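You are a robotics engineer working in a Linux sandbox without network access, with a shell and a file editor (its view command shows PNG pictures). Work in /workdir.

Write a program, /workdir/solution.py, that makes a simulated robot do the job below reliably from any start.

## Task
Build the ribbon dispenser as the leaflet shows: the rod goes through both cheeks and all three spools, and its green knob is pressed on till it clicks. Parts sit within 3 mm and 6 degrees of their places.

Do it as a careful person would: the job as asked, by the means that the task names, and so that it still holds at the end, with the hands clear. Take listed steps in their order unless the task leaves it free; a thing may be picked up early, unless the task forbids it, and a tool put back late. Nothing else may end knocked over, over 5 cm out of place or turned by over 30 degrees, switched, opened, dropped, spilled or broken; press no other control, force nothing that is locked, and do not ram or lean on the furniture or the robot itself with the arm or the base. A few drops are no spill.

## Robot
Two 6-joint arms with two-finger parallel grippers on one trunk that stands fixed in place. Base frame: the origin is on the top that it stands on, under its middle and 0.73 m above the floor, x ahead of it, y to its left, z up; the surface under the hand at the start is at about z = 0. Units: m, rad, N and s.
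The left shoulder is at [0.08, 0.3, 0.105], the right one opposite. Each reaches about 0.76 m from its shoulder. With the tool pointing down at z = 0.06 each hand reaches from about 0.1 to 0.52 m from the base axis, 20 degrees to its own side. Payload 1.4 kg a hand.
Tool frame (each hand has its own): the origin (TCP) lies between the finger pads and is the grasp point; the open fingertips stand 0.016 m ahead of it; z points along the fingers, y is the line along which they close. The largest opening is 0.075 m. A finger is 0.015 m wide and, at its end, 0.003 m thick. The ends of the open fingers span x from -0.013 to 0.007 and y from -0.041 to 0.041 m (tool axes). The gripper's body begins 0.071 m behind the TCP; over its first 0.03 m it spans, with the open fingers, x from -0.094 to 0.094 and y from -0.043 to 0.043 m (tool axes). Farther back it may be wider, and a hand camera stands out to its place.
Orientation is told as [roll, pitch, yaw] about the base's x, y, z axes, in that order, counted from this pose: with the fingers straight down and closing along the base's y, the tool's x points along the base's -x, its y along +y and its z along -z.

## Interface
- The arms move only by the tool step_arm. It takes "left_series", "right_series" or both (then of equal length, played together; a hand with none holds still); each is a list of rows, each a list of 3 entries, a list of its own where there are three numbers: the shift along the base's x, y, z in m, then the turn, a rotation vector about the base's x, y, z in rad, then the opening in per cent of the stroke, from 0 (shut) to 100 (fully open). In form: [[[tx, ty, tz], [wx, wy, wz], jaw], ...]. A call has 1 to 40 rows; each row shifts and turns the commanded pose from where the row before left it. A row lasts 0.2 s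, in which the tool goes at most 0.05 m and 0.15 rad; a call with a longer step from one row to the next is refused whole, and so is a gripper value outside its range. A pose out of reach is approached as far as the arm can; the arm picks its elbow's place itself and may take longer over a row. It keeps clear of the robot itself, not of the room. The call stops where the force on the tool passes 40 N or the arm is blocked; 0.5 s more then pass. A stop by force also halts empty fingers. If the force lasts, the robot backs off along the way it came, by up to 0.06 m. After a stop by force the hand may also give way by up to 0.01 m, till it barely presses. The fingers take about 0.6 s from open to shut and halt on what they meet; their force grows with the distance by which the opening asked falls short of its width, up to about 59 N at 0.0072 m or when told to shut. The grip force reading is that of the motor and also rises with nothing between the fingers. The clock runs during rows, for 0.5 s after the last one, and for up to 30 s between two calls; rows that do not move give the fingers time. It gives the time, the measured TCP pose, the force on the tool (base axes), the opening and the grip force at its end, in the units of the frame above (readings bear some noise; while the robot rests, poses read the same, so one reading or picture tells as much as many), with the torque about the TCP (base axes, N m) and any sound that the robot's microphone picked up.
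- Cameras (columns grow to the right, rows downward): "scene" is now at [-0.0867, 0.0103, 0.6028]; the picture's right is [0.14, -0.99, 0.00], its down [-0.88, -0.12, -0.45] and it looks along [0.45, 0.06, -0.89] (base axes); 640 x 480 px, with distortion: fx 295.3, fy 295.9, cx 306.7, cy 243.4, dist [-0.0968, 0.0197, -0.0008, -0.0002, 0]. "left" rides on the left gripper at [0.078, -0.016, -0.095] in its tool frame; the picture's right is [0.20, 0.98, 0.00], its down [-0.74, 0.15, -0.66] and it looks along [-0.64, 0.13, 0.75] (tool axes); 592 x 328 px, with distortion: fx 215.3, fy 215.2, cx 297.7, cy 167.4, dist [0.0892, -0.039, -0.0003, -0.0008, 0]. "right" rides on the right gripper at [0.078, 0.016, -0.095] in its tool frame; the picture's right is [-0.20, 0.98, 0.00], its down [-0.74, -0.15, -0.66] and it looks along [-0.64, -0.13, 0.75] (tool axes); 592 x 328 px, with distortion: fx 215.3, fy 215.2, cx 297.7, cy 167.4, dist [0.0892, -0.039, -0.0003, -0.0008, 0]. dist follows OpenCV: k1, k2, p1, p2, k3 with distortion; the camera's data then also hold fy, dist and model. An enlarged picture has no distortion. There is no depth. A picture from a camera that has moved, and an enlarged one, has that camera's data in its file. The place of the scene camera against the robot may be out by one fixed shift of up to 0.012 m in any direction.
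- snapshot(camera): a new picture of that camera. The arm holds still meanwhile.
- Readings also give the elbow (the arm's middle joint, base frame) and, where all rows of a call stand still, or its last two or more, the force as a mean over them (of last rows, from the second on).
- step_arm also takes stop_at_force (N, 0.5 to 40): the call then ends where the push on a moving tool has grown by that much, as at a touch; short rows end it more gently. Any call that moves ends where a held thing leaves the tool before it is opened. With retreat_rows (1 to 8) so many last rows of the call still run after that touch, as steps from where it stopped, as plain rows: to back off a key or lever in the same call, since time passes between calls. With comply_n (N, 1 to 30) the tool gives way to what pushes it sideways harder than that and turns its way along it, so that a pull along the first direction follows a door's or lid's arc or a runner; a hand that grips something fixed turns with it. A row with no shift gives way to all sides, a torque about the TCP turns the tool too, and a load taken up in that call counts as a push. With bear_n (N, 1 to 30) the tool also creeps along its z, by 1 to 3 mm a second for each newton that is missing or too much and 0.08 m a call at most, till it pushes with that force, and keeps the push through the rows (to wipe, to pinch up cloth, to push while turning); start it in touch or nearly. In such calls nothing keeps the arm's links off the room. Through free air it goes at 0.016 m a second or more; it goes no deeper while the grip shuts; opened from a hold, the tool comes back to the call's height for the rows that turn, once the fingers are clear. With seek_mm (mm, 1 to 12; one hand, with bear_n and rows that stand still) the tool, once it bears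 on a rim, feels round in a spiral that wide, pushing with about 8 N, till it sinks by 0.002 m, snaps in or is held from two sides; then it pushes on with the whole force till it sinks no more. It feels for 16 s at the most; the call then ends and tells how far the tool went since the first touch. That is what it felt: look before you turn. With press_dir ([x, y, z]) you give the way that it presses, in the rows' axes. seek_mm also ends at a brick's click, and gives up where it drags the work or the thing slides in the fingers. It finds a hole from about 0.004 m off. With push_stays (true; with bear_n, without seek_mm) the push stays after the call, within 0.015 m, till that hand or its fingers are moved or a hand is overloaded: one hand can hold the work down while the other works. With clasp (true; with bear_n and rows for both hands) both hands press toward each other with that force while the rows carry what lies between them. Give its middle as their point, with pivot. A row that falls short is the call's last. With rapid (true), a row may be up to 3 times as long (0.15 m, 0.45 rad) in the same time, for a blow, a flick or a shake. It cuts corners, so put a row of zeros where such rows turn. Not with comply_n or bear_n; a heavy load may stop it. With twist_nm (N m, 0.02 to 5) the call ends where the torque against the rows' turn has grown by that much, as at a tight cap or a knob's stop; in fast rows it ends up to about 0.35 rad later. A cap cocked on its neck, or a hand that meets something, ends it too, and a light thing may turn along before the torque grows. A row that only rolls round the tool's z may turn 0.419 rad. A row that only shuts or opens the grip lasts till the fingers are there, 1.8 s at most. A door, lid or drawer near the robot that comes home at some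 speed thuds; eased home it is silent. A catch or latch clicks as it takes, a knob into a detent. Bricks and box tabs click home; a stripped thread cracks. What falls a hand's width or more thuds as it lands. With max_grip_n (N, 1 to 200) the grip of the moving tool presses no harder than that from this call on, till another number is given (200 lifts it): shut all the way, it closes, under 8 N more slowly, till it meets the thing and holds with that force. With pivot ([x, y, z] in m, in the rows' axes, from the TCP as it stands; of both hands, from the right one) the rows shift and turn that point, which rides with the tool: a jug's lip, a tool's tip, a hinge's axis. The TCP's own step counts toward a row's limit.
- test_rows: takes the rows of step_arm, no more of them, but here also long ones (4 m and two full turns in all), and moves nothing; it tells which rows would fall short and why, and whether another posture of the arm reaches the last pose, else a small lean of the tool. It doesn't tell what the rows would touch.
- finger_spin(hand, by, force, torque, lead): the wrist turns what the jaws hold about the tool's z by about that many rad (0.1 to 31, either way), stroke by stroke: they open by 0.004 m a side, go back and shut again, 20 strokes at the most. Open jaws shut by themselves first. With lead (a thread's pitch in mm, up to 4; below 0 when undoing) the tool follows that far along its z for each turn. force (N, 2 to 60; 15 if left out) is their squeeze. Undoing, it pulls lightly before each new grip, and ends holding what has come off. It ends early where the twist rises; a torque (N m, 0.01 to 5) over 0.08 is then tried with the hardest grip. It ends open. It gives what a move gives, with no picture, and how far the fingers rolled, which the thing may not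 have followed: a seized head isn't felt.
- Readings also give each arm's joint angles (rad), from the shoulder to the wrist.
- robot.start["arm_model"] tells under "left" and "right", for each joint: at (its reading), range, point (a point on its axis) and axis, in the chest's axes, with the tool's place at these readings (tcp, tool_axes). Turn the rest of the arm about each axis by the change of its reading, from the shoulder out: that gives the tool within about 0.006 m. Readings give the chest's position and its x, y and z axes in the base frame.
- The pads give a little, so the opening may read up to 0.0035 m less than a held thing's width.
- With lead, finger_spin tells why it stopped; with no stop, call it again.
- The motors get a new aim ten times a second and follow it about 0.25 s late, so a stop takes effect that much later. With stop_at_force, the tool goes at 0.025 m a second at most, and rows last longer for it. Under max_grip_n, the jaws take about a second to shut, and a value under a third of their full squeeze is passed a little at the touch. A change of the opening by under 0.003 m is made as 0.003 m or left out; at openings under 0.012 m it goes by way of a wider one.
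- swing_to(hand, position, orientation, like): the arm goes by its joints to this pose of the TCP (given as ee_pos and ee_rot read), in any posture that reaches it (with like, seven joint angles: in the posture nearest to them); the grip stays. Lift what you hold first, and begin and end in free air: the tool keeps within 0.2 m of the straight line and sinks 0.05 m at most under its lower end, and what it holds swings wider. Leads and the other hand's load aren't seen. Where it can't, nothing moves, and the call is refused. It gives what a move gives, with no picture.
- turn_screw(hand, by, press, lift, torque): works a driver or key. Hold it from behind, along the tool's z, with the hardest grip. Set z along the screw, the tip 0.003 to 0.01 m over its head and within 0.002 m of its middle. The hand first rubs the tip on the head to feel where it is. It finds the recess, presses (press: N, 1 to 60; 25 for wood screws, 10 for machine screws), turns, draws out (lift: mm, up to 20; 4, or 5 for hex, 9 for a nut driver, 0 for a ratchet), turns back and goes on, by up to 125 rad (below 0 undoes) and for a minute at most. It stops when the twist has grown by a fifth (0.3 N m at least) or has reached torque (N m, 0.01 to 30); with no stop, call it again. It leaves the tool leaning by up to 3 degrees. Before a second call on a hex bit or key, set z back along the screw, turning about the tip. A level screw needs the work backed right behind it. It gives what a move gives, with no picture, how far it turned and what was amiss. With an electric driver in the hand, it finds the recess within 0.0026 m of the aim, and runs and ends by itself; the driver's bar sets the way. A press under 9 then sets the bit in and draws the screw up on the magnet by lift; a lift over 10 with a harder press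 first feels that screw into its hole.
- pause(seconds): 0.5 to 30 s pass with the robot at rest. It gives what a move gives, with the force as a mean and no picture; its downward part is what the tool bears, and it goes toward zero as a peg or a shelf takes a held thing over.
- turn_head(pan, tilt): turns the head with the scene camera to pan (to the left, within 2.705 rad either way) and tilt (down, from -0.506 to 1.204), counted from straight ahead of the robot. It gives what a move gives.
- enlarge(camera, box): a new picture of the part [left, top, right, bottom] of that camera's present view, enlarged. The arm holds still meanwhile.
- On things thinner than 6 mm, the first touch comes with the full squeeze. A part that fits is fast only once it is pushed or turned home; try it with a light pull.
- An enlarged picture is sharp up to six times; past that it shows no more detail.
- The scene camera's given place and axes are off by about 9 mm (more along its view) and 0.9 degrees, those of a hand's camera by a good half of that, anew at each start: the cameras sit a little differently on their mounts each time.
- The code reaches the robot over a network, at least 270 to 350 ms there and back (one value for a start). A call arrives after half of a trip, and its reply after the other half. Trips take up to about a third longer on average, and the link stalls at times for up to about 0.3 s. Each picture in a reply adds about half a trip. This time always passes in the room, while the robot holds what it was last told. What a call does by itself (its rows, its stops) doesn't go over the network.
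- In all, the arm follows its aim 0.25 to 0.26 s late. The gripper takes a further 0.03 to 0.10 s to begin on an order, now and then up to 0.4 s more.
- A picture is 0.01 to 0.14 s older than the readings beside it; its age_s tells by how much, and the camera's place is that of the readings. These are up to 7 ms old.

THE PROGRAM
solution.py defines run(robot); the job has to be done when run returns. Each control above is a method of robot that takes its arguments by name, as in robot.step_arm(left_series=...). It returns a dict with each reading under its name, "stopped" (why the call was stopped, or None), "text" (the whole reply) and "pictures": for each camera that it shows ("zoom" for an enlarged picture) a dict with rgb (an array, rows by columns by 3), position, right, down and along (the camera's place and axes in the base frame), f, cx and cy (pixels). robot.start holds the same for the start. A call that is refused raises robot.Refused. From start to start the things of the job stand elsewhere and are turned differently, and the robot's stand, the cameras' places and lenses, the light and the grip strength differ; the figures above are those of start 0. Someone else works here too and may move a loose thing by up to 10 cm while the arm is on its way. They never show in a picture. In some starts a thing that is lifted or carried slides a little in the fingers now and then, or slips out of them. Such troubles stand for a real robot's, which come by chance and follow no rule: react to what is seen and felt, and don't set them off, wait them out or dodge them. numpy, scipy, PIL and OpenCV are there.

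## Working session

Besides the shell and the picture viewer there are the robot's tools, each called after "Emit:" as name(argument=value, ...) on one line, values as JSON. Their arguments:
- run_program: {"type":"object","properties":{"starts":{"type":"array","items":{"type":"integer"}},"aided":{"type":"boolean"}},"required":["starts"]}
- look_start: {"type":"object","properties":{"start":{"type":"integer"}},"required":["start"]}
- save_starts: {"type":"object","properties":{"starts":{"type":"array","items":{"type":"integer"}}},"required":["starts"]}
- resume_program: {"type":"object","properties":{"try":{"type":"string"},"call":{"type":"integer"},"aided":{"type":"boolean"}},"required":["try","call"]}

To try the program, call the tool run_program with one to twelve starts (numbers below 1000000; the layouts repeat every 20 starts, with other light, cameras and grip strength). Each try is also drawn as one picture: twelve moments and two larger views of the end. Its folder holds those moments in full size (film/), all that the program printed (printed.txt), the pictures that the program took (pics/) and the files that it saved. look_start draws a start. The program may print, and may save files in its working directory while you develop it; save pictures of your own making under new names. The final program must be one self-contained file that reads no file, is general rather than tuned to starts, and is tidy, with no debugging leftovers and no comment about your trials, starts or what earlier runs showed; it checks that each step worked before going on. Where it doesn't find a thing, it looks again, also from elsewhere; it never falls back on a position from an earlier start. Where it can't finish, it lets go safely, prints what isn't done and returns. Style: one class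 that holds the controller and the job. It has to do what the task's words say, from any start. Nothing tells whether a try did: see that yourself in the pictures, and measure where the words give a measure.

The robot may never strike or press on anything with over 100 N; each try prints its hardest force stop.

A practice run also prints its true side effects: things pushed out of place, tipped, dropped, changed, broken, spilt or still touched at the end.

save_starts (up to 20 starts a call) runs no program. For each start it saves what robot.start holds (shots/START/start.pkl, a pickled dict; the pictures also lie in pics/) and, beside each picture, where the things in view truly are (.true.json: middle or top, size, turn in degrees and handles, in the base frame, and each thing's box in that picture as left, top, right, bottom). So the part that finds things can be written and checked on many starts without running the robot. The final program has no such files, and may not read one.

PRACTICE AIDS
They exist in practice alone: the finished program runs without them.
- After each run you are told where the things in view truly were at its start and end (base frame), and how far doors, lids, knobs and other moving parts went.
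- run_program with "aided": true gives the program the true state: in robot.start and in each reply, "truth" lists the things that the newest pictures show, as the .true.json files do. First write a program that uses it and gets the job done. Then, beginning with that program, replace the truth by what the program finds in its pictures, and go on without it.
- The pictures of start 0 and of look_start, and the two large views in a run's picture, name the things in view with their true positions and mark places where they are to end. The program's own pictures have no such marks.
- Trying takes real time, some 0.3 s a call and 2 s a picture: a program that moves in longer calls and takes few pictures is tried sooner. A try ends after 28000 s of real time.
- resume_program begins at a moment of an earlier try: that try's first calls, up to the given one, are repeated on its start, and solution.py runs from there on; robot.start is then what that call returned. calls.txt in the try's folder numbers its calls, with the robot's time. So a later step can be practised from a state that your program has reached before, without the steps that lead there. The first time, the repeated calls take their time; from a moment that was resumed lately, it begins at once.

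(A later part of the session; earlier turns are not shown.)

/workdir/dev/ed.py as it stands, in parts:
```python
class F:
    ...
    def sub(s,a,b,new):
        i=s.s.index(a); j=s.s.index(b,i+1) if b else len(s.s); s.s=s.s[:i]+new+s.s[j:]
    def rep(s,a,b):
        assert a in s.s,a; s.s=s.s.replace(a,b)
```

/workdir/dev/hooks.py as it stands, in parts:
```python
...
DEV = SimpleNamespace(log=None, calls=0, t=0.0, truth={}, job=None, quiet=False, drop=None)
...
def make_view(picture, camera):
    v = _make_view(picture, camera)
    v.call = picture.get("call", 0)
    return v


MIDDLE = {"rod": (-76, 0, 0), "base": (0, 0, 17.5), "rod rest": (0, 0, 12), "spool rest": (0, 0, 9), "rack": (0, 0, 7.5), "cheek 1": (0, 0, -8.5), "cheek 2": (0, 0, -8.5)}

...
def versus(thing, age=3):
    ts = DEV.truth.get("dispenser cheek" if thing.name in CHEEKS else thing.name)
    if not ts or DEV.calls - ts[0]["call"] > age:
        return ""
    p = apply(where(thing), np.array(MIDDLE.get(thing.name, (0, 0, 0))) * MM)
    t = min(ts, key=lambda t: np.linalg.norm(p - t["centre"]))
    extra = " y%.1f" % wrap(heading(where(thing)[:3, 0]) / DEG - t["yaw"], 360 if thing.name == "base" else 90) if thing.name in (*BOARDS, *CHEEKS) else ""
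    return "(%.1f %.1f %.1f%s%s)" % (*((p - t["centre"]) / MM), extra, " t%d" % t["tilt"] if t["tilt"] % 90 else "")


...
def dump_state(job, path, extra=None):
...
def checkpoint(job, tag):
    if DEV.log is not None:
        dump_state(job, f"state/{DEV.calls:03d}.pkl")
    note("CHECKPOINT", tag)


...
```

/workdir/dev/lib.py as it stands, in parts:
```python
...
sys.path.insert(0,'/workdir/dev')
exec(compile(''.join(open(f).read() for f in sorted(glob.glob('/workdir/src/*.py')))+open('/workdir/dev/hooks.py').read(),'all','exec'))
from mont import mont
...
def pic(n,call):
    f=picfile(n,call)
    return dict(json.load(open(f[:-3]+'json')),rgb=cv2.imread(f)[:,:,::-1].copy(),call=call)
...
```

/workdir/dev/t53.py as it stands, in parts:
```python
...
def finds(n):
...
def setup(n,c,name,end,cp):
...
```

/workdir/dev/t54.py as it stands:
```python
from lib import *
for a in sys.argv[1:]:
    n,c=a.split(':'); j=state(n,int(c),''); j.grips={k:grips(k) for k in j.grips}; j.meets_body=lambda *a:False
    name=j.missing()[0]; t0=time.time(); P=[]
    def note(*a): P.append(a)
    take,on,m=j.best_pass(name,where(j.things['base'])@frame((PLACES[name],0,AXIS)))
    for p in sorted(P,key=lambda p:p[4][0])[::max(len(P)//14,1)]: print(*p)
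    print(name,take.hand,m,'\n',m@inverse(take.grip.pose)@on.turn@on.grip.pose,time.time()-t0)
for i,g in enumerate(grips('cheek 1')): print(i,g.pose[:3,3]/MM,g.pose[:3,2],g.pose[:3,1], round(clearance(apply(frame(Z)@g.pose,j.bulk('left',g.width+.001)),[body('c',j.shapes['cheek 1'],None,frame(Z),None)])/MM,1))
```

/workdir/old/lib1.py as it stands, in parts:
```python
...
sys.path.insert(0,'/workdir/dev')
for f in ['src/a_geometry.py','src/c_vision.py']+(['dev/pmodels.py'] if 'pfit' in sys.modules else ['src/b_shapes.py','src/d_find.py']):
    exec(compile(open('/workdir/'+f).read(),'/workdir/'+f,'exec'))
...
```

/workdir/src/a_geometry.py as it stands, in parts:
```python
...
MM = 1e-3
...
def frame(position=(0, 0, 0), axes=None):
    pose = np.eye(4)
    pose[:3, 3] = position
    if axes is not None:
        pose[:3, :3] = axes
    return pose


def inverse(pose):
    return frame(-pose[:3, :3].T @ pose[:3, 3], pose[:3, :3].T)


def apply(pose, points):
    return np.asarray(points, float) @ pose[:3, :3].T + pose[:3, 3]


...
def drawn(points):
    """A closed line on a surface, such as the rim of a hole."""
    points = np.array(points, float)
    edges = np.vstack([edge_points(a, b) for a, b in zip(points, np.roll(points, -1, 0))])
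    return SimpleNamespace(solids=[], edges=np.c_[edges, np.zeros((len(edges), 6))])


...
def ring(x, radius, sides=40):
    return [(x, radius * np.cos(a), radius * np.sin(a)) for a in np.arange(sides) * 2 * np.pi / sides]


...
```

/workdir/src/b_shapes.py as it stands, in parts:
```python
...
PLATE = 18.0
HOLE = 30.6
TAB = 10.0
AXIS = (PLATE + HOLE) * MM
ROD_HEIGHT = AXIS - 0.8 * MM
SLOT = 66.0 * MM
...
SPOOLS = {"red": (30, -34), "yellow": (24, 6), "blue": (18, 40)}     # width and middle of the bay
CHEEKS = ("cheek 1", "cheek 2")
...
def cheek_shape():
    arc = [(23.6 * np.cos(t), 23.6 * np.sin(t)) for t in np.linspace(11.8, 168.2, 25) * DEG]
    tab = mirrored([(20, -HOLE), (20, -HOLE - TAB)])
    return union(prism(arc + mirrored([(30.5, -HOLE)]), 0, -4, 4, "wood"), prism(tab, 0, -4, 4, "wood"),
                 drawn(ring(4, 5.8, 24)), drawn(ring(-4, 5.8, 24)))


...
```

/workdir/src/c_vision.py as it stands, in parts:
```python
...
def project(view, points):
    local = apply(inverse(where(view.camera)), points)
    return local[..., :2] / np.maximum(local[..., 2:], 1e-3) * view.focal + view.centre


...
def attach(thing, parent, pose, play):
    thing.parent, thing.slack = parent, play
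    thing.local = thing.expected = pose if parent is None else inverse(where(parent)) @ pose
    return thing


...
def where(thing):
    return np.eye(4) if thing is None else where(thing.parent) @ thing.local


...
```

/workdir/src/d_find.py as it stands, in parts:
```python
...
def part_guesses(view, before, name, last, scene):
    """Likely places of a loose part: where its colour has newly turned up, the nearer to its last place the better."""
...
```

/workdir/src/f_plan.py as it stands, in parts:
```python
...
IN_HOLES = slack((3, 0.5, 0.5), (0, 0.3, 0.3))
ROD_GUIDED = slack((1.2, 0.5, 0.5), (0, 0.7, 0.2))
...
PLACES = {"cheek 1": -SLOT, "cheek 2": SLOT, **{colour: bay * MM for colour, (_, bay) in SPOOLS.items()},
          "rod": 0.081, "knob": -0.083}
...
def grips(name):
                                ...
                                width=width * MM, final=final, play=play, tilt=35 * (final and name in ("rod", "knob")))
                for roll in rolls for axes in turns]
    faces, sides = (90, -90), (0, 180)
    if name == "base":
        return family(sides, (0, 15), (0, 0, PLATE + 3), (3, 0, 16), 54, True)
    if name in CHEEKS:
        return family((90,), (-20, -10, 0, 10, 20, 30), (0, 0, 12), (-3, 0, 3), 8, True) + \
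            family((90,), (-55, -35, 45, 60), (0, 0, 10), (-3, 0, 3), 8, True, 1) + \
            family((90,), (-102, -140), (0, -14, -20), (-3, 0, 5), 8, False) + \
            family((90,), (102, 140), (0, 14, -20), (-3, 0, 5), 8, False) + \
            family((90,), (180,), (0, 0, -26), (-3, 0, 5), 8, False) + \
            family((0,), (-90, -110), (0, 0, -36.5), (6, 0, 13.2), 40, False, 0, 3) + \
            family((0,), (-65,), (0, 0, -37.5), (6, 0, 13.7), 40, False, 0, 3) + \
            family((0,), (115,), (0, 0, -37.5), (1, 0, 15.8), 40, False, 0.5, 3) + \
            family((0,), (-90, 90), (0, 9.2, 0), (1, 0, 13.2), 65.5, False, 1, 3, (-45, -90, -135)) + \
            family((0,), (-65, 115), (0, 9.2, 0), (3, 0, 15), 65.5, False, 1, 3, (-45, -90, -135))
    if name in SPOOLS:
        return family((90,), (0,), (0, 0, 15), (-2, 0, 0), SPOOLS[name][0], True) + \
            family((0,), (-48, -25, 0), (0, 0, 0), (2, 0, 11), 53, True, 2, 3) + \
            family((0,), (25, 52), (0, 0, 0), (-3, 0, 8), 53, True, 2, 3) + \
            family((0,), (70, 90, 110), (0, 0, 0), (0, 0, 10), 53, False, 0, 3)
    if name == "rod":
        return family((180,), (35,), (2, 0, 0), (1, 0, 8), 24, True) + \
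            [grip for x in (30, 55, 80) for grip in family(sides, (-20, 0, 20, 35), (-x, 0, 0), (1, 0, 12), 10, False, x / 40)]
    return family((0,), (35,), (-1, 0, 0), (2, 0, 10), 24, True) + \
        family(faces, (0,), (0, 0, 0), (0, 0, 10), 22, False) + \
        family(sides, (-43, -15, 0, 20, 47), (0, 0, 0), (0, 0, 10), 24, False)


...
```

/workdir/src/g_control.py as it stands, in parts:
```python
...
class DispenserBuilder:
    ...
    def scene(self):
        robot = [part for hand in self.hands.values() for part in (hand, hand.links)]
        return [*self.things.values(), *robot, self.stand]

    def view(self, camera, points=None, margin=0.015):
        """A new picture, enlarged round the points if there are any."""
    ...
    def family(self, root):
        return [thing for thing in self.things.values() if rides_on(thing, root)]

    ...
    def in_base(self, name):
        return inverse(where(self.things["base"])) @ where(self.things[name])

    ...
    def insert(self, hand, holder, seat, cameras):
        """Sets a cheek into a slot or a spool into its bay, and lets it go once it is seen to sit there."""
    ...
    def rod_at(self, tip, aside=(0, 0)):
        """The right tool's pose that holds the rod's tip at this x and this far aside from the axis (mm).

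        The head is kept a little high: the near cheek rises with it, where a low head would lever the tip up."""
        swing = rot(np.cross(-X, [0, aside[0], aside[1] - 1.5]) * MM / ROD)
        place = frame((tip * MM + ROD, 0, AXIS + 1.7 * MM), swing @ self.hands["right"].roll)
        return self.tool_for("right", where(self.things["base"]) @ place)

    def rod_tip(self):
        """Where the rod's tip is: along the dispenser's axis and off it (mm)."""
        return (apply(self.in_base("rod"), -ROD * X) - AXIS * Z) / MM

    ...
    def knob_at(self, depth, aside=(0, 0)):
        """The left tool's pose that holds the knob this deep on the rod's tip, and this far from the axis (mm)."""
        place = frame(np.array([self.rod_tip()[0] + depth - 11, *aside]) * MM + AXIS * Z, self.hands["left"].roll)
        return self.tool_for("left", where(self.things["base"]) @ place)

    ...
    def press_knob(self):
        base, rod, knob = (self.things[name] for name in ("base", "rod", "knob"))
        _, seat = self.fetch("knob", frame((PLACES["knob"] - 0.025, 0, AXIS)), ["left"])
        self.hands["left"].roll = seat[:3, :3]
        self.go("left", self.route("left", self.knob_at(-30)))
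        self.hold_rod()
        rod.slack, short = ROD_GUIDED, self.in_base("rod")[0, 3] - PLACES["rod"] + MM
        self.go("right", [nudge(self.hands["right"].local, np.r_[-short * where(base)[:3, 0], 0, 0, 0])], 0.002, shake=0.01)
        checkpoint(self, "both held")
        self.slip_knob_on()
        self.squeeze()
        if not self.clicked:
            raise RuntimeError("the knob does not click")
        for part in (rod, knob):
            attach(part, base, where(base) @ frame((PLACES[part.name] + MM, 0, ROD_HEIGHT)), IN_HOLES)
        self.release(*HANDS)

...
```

```bash
cd /workdir && cp -r src bak/src_run040 && export OMP_NUM_THREADS=1 && PYTHONPATH=dev python3 - <<'E'
from ed import F
with F('src/b_shapes.py') as f:
    f.rep('HOLE = 30.6','HOLE = 30.0'); f.rep('TAB = 10.0','TAB = 9.7'); f.rep('AXIS - 0.8 * MM','AXIS - 0.4 * MM')
    f.rep('drawn(ring(4, 5.8, 24)), drawn(ring(-4, 5.8, 24))','drawn(ring(4, 5.5, 24)), drawn(ring(-4, 5.5, 24))')
    f.rep('(23.6 * np.cos(t), 23.6 * np.sin(t))','(23.8 * np.cos(t), 23.8 * np.sin(t))')
with F('src/g_control.py') as f:
    f.rep('AXIS + 1.7 * MM','AXIS + 2.2 * MM')
    f.rep('place = frame(np.array([self.rod_tip()[0] + depth - 11, *aside]) * MM + AXIS * Z, self.hands["left"].roll)',
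          'place = frame(np.array([self.rod_tip()[0] + depth - 11, *aside]) * MM + (AXIS + MM / 2) * Z, self.hands["left"].roll)')
    f.rep('''        rod.slack, short = ROD_GUIDED, self.in_base("rod")[0, 3] - PLACES["rod"] + MM
''','''        short = self.in_base("rod")[0, 3] - PLACES["rod"] + MM
''')
    f.rep('''        checkpoint(self, "both held")
''','''        attach(rod, base, where(base) @ frame((PLACES["rod"], 0, ROD_HEIGHT)), IN_HOLES)
        checkpoint(self, "both held")
''')
with F('src/f_plan.py') as f:
    f.sub('''            family((90,), (-102, -140)''','''    if name in SPOOLS:
        return family((90,), (0,), (0, 0, 15)''','''            family((90,), (-80, -102, -122, -140), (0, -14, -19), (-3, 0, 5), 8, False) + \\
            family((90,), (70, 102, 122, 140), (0, 14, -19), (-3, 0, 5), 8, False) + \\
            family((90,), (180,), (0, 0, -25), (-3, 0, 5), 8, False) + \\
            family((0,), (-90, -110), (0, 0, -35.5), (6, 0, 13.2), 40, False, 0, 3) + \\
            family((0,), (-125,), (0, 0, -35.5), (5, 0, 17.5), 40, False, 0.5, 3) + \\
            family((0,), (-65,), (0, 0, -36.5), (6, 0, 13.7), 40, False, 0, 3) + \\
            family((0,), (115,), (0, 0, -36.5), (1, 0, 15.8), 40, False, 0.5, 3) + \\
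            [grip for tilt, pad in ((0, (1, 0, 13.2)), (25, (3, 0, 15)), (-20, (-2, 0, 13.3)), (-35, (-3.5, 0, 12.2)))
             for grip in family((0,), (tilt - 90, tilt + 90), (0, 8.9, 0), pad, 65, False, 1, 3, (-45, -90, -135))]
''')
    f.rep("family((0,), (70, 90, 110), (0, 0, 0), (0, 0, 10), 53, False, 0, 3)","family((0,), (55, 70, 90, 110, 130), (0, 0, 0), (0, 0, 10), 53, False, 0, 3)")
with F('dev/hooks.py') as f:
    f.rep('"cheek 1": (0, 0, -8.5), "cheek 2": (0, 0, -8.5)','"cheek 1": (0, 0, -7.9), "cheek 2": (0, 0, -7.9)')
E
sed -i 's/\[::max(len(P)\/\/14,1)\]/[:0]/' dev/t54.py; python3 dev/t54.py 35.110:62 | awk '$1~/^[0-9]+$/ && $1>=19 && $1<=23'
cat > dev/lb_make.py <<'E'
"""collect loose-part cases: lb_make.py 040 039"""
from t53 import *
import lib,t53
lib.note=t53.note=lambda *a:None
os.makedirs('/workdir/lb',exist_ok=True)
for r in sys.argv[1:]:
  for d in sorted(glob.glob(f'/workdir/runs/{r}_*')):
    n='%d.%s'%(int(r),d.split('start')[1]); done=set()
    for k,(c,name,end,cp) in enumerate(finds(n)):
        job=setup(n,c,name,end,cp); cam=job.cameras['scene']
        ts=DEV.truth.get("dispenser cheek" if name in CHEEKS else name,[])
        if name in CHEEKS:
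            o=job.things[CHEEKS[1-CHEEKS.index(name)]]; ts=[t for t in ts if np.linalg.norm(apply(where(o),[0,0,-.008])-t['centre'])>.008]
        if not ts: print(n,k,name,'hidden'); continue
        key=(name,tuple(np.round(np.array(ts[0]['centre'])*200)))
        if key in done: continue
        done.add(key)
        last=job.lost[name]; spots=part_guesses(job.view('scene'),job.overview,name,last[:3,3],job.scene()); spots.insert(2,np.r_[last[:2,3],.02])
        for i,s in enumerate(spots):
            if c+4+i>end: print(n,k,name,'no picture',ts[0]['centre']); break
            v=make_view(pic(n,c+4+i),cam); sc=v.focal[0]/apply(inverse(where(cam)),s)[2]
            if np.abs(project(v,np.array(ts[0]['centre']))-project(v,s)).max()/sc<(.1 if name=='rod' else .03):
                dump_state(job,f'/workdir/lb/{n}_{k}.pkl',(n,c+4+i,name,s,ts)); print(n,k,name,'spot',i); break
        else: print(n,k,name,'no spot',ts[0]['centre'])
E
(python3 dev/lb_make.py 035 > my/a.txt 2>&1 &); python3 dev/lb_make.py 039 040 | paste - - -; sleep 20; cat my/a.txt | paste - - -
```

```text
19 [ 13.2   0.  -41.5] [-1.  0. -0.] [0. 1. 0.] 0.5
20 [ 10.35   0.   -45.65] [-0.94  0.    0.34] [0. 1. 0.] 0.5
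21 [ 11.47   0.   -49.63] [-0.82  0.    0.57] [0. 1. 0.] 0.5
22 [ 14.95   0.   -36.15] [-0.91  0.   -0.42] [0. 1. 0.] 0.5
23 [-14.74   0.   -42.27] [0.91 0.   0.42] [0. 1. 0.] 0.5
39.161 0 cheek 1 spot 0	39.161 4 cheek 2 spot 1	39.165 0 cheek 1 no picture [0.158, 0.179, 0.037]
39.165 1 cheek 2 spot 0	39.169 0 cheek 1 spot 0	39.169 1 cheek 2 spot 0
40.160 0 cheek 1 spot 0	40.160 1 cheek 2 spot 0	40.162 0 cheek 1 spot 0
40.162 1 cheek 2 no picture [0.243, 0.229, 0.037]	40.163 0 cheek 1 spot 0	40.163 1 cheek 2 spot 1
40.163 2 cheek 2 spot 0	40.164 0 cheek 1 spot 0	40.164 1 cheek 2 no spot [0.166, 0.417, 0.025]
40.166 0 cheek 1 spot 0	40.166 1 cheek 2 spot 0	40.167 0 cheek 1 spot 0
40.168 0 cheek 1 spot 0	40.168 1 cheek 2 spot 5	40.170 0 cheek 1 spot 0
40.170 1 cheek 2 spot 0	40.171 0 cheek 1 spot 0	40.171 1 cheek 2 spot 0
40.172 0 cheek 1 no picture [0.308, 0.239, 0.037]	40.172 1 cheek 2 spot 4	
35.100 0 red no picture [0.356, 0.063, 0.036]	35.100 1 knob spot 0	35.100 2 rod spot 0
35.100 3 rod spot 0	35.100 4 rod spot 0	35.100 5 rod spot 0
35.100 6 rod spot 0	35.101 0 cheek 2 spot 0	35.103 0 blue no picture [0.335, 0.225, 0.036]
35.103 1 knob spot 0	35.105 0 red no picture [0.424, 0.031, 0.037]	35.105 1 knob spot 0
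35.106 0 blue no picture [0.408, 0.084, 0.036]	35.106 1 rod spot 0	35.107 0 cheek 1 spot 0
35.109 0 red no picture [0.4, 0.103, 0.036]	35.109 1 rod spot 0	35.110 0 cheek 1 spot 0
35.113 0 cheek 2 spot 0	35.113 1 rod no picture [0.392, -0.374, 0.025]	35.115 0 cheek 2 spot 1
35.115 1 cheek 2 spot 1	35.117 0 cheek 2 no picture [0.146, 0.305, 0.004]	35.119 0 blue no picture [0.401, 0.155, 0.036]
35.119 1 knob spot 0		
```

```bash
cd /workdir && wc -l src/*.py && ls dev bak lb | head -150 && ls -d runs/* 2>/dev/null | tail -5; ls
```

```text
   129 src/a_geometry.py
   107 src/b_shapes.py
   340 src/c_vision.py
   151 src/d_find.py
    83 src/e_arms.py
   170 src/f_plan.py
  1001 src/g_control.py
  1981 total
bak:
final_ctx9_start.py
src_ctx6_start
src_ctx7_start
src_ctx8_start
src_ctx9_start
src_run034
src_run040

dev:
__pycache__
bench.py
bench_make.py
build.py
bv.py
ctl.py
ed.py
hooks.py
kin.py
l.sh
lb_make.py
lib.py
mont.py
pfit.py
picmap.py
pmodels.py
r_a.py
r_b.py
r_c.py
r_d.py
r_dc.py
r_drop.py
r_probe.py
r_probe2.py
r_survey.py
rod.sh
s.sh
seq.py
t1.py
t10.py
t11.py
t12.py
t13.py
t14.py
t2.py
t20.py
t21.py
t22.py
t23.py
t24.py
t25.py
t3.py
t30.py
t31.py
t32.py
t4.py
t40.py
t41.py
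t42.py
t43.py
t44.py
t45.py
t46.py
t5.py
t50.py
t51.py
t52.py
t53.py
t54.py
t6.py
t60.py
t61.py
t62.py
t7.py
t8.py
t9.py
v.py

lb:
35.100_1.pkl
35.100_2.pkl
35.100_3.pkl
35.100_4.pkl
35.100_5.pkl
35.100_6.pkl
35.101_0.pkl
35.103_1.pkl
35.105_1.pkl
35.106_1.pkl
35.107_0.pkl
35.109_1.pkl
35.110_0.pkl
35.113_0.pkl
35.115_0.pkl
35.115_1.pkl
35.119_1.pkl
39.161_0.pkl
39.161_4.pkl
39.165_1.pkl
39.169_0.pkl
39.169_1.pkl
40.160_0.pkl
40.160_1.pkl
40.162_0.pkl
40.163_0.pkl
40.163_1.pkl
40.163_2.pkl
40.164_0.pkl
40.166_0.pkl
40.166_1.pkl
40.167_0.pkl
40.168_0.pkl
40.168_1.pkl
40.170_0.pkl
40.170_1.pkl
40.171_0.pkl
40.171_1.pkl
40.172_1.pkl
runs/040_start168
runs/040_start170
runs/040_start171
runs/040_start172
runs/041_start172
bak
bench
dev
lb
my
old
pics
runs
shots
solution.py
src
start0
```

```bash
cd /workdir && cat src/d_find.py
```

```text
# ---------------------------------------------------------------- finding things on the table

CELL = 4 * MM
MAP_LOW, MAP_HIGH = np.array([-0.08, -0.6]), np.array([0.6, 0.56])


def table_cells(height):
    """A grid of points over the table, with rows along x and columns along y."""
    xs, ys = (np.arange(low, high, CELL) for low, high in zip(MAP_LOW, MAP_HIGH))
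    return grid(xs, ys, [height]).reshape(len(xs), len(ys), 3)


def table_map(view, image, height):
    """An image of the view resampled onto the table's grid."""
    pixels = project(view, table_cells(height)).astype(np.float32)
    return cv2.remap(np.ascontiguousarray(image), pixels[..., 0], pixels[..., 1], cv2.INTER_LINEAR)


def table_room(view):
    """For each cell of the table's grid, how far it is from anything that is not bare table."""
    bare = table_map(view, layer(view, 0.7)[1][..., COLOURS.index("table")], 0.0) > 0.3
    return cv2.distanceTransform(cv2.medianBlur(bare.astype(np.uint8), 3), cv2.DIST_L2, 5) * CELL


def peaks(heat, least, apart, count):
    """The cells of a map's peaks, the highest first."""
    heat = heat.copy()
    for _ in range(count):
        cell = np.unravel_index(heat.argmax(), heat.shape)
        if heat[cell] > least:
            yield cell
        cv2.circle(heat, (int(cell[1]), int(cell[0])), apart, 0, -1)


def board_guesses(view, name):
    """Likely poses of a wooden board: rectangles of its size that are not table, with table round them."""
    tone, like = layer(view, 0.7)
    wood, table = like[..., COLOURS.index("wood")], like[..., COLOURS.index("table")]
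    if name == "base":
        wood = wood * (0.6 + 0.4 * ramp(tone[..., 1], 0.33, 0.45))
    on_it = {"rod rest": ["green"], "rack": []}.get(name, list(SPOOLS))
    filled = np.max([wood] + [like[..., COLOURS.index(colour)] for colour in on_it], 0)
    filled, table = (table_map(view, image, 0.012) for image in (filled, table))
    half = np.array(BOARDS[name]) * MM
    offsets = np.stack(np.meshgrid(*[np.arange(-33, 34) * CELL] * 2, indexing="ij"), -1)
    yaws = np.arange(0, 180, 7.5) * DEG
    scores = []
    for yaw in yaws:
        beyond = (np.abs(offsets @ rot(Z * yaw)[:2, :2]) - half).max(-1)
        inner, rim = (mask / mask.sum() for mask in (beyond < 0, (beyond > 0.005) & (beyond < 0.02)))
        scores.append(cv2.filter2D(filled, -1, inner) ** 2 * cv2.filter2D(table, -1, rim))
    best, which = np.max(scores, 0), np.argmax(scores, 0)
    return [frame([*(MAP_LOW + CELL * np.array(cell)), 0], rot(Z * yaws[which[cell]])) for cell in peaks(best, 0.08, 12, 5)]


def part_guesses(view, before, name, last, scene):
    """Likely places of a loose part: where its colour has newly turned up, the nearer to its last place the better."""
    colour, size = {"rod": ("black", 24), "knob": ("green", 24)}.get(name, ("wood" if name in CHEEKS else name, 54))
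    tone, like = layer(view, 0.7)
    fresh, cells, eye = like[..., COLOURS.index(colour)], table_cells(0.02), where(view.camera)[:3, 3]
    if before.camera is view.camera:
        fresh = fresh * ramp(contrast(tone - layer(before, 0.7)[0]), 0.1, 0.3)
    if before.camera is view.camera or colour != "wood":
        scene = [thing for thing in scene if thing.name not in BOARDS]
    covered = cast(eye, unit(cells - eye).reshape(-1, 3), scene)[0] < 2
    fresh = table_map(view, fresh, 0.02) * ~covered.reshape(cells.shape[:2])
    heat = cv2.GaussianBlur(fresh, (0, 0), size * MM / 3 / CELL) / (1 + np.square((cells - last)[..., :2] / 0.15).sum(-1))
    return [cells[cell] for cell in peaks(heat, 0.02, 9, 6)]


def resting_turns(name):
    """The ways in which a loose part can lie."""
    if name in CHEEKS:
        ways = [(Y * 90, 360, 15), (X * 102, 360, 15), (X * 0, 180, 15)]
    elif name in SPOOLS:
        ways = [(Y * 0, 180, 15), (Y * 30, 360, 30), (Y * 60, 360, 45), (Y * 90, 1, 1)]
    elif name == "knob":
        ways = [(Y * 0, 360, 20), (Y * 90, 1, 1), (Y * -90, 1, 1)]
    else:
        ways = [(Y * -2.6, 360, 2)]
    return [rot(Z * yaw * DEG) @ rot(lean * DEG) for lean, most, step in ways for yaw in range(0, most, step)]


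def ground(thing, eye, scene, most_pitch, in_front):
    """Slides and pitches a thing along the lines of sight till it rests: as low as it can, or in front of all else."""
    sight, others, rests = thing.local[:3, 3] - eye, [other for other in scene if other is not thing], []
    for pitch in range(-most_pitch, most_pitch + 1, 2):
        pose = nudge(thing.local, np.r_[0, 0, 0, unit(np.cross(sight, thing.local[:3, 0])) * pitch * DEG])
        points = apply(pose, thing.shape.edges[::3, :3])
        for rise in np.arange(0, 60, 1.5)[::-1 if in_front else 1] * MM - points[:, 2].min():
            shift = sight * rise / sight[2]
            overlap = max(-clearance(points + shift, others), 0)
            rests.append((points[:, 2].mean() + rise + 1.5 * overlap ** 2 / MM, nudge(pose, np.r_[shift, 0, 0, 0])))
            if overlap > 3 * MM if in_front else overlap < MM:
                break
    thing.local = thing.expected = min(rests, key=lambda rest: rest[0])[1]


def fit_quality(view, thing, scene, before=None):
    """How surely a fitted part is there: its own edges speak for it, those that it should hide against it.

    Edges that other things have in the same place do not count, nor do those that an earlier view had too."""
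    eye, others = where(view.camera)[:3, 3], [other for other in scene if other is not thing]
    own, known = weighted(visible_edges(view, [thing], scene, 3)), visible_edges(view, others, others, 3, 2000)
    apart = own.pixels[:, None] - known.pixels
    borrowed = ((np.abs((apart * known.normal).sum(-1)) < 3) & (np.linalg.norm(apart, axis=-1) < 8)
                & (np.abs(own.normal @ known.normal.T) > 0.95)).any(1)
    if before is not None and before.camera is view.camera:
        earlier = SimpleNamespace(**{**vars(own), "pixels": project(before, own.points)})
        borrowed |= (edges_met(*find_edges(before, earlier, 2)) > 0.5) & (own.sides == 0).any(1)
    hidden = cast(eye, unit(known.points - eye), [thing], MM)[0] < np.linalg.norm(known.points - eye, axis=1)
    weight = own.weight * np.where(own.sides[:, 0] == own.sides[:, 1], 0.6, 1)
    weight = weight * ~borrowed * len(weight) / (weight.sum() + 1e-9)
    support, doubt = (edges_met(*find_edges(view, edges, 2.5)) for edges in (own, known))
    return (support @ weight - doubt @ hidden) / (weight.sum() + 15)


def fit_loose(view, before, thing, scene, spot):
    """Tries a loose part round a spot in all ways in which it can lie; gives the best fit's quality and pose."""
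    camera, starts, fits, long = where(view.camera), [], [], thing.name == "rod"
    scale = view.focal[0] / apply(inverse(camera), spot)[2]
    shifts = grid(*[np.linspace(-1, 1, 33) * (24, 12)[long] * MM] * 2)
    for backdrop in ("other", "wood"):
        matches = []
        for turn in resting_turns(thing.name):
            attach(thing, None, frame(spot, turn), TUMBLED)
            edges = weighted(visible_edges(view, [thing], [thing], 3 * MM * scale, 200, 0.4))
            edges.sides[edges.sides == 0] = COLOURS.index(backdrop)
            scores = edge_score(view, edges.pixels + scale * shifts[:, None], edges, 1.5)
            matches.append((scores.max(), frame(spot + camera[:3, :2] @ shifts[scores.argmax()], turn)))
        for _ in range(10):
            starts.append(max(matches, key=lambda match: match[0])[1])
            matches = [match for match in matches if np.linalg.norm(twist_to(match[1], starts[-1])[3:]) > 7 * DEG]
    for seed, start in enumerate(starts + [None] * 8):
        thing.local = start if start is not None else fits[2 * (seed % 2)].pose
        in_front = start is None and seed % 4 > 1
        ground(thing, camera[:3, 3], scene, 16 * (long and start is None), in_front)
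        search([view], [thing], scene, thing, TUMBLED / (1, 3)[long], (7, 5, 3) if long else (12, 7, 4), seed)
        for _ in range(2):
            ground(thing, camera[:3, 3], scene, 6 * long, in_front)
            refine([view], [thing], scene, free=[thing])
        shown, whole = (len(visible_edges(view, [thing], others, 3).points) + 1 for others in (scene, [thing]))
        quality = fit_quality(view, thing, scene, before) * (shown / whole) ** 0.5
        fits.append(SimpleNamespace(quality=quality, pose=thing.local, in_front=in_front))
        fits.sort(key=lambda fit: -fit.quality)
    note("   loose", thing.name, np.array([fit.quality * (1 - 2 * fit.in_front) for fit in fits[:8]]))
    thing.local = fits[0].pose
    ground(thing, camera[:3, 3], scene, 10 * long, fits[0].in_front)
    return fits[0].quality, thing.local
```

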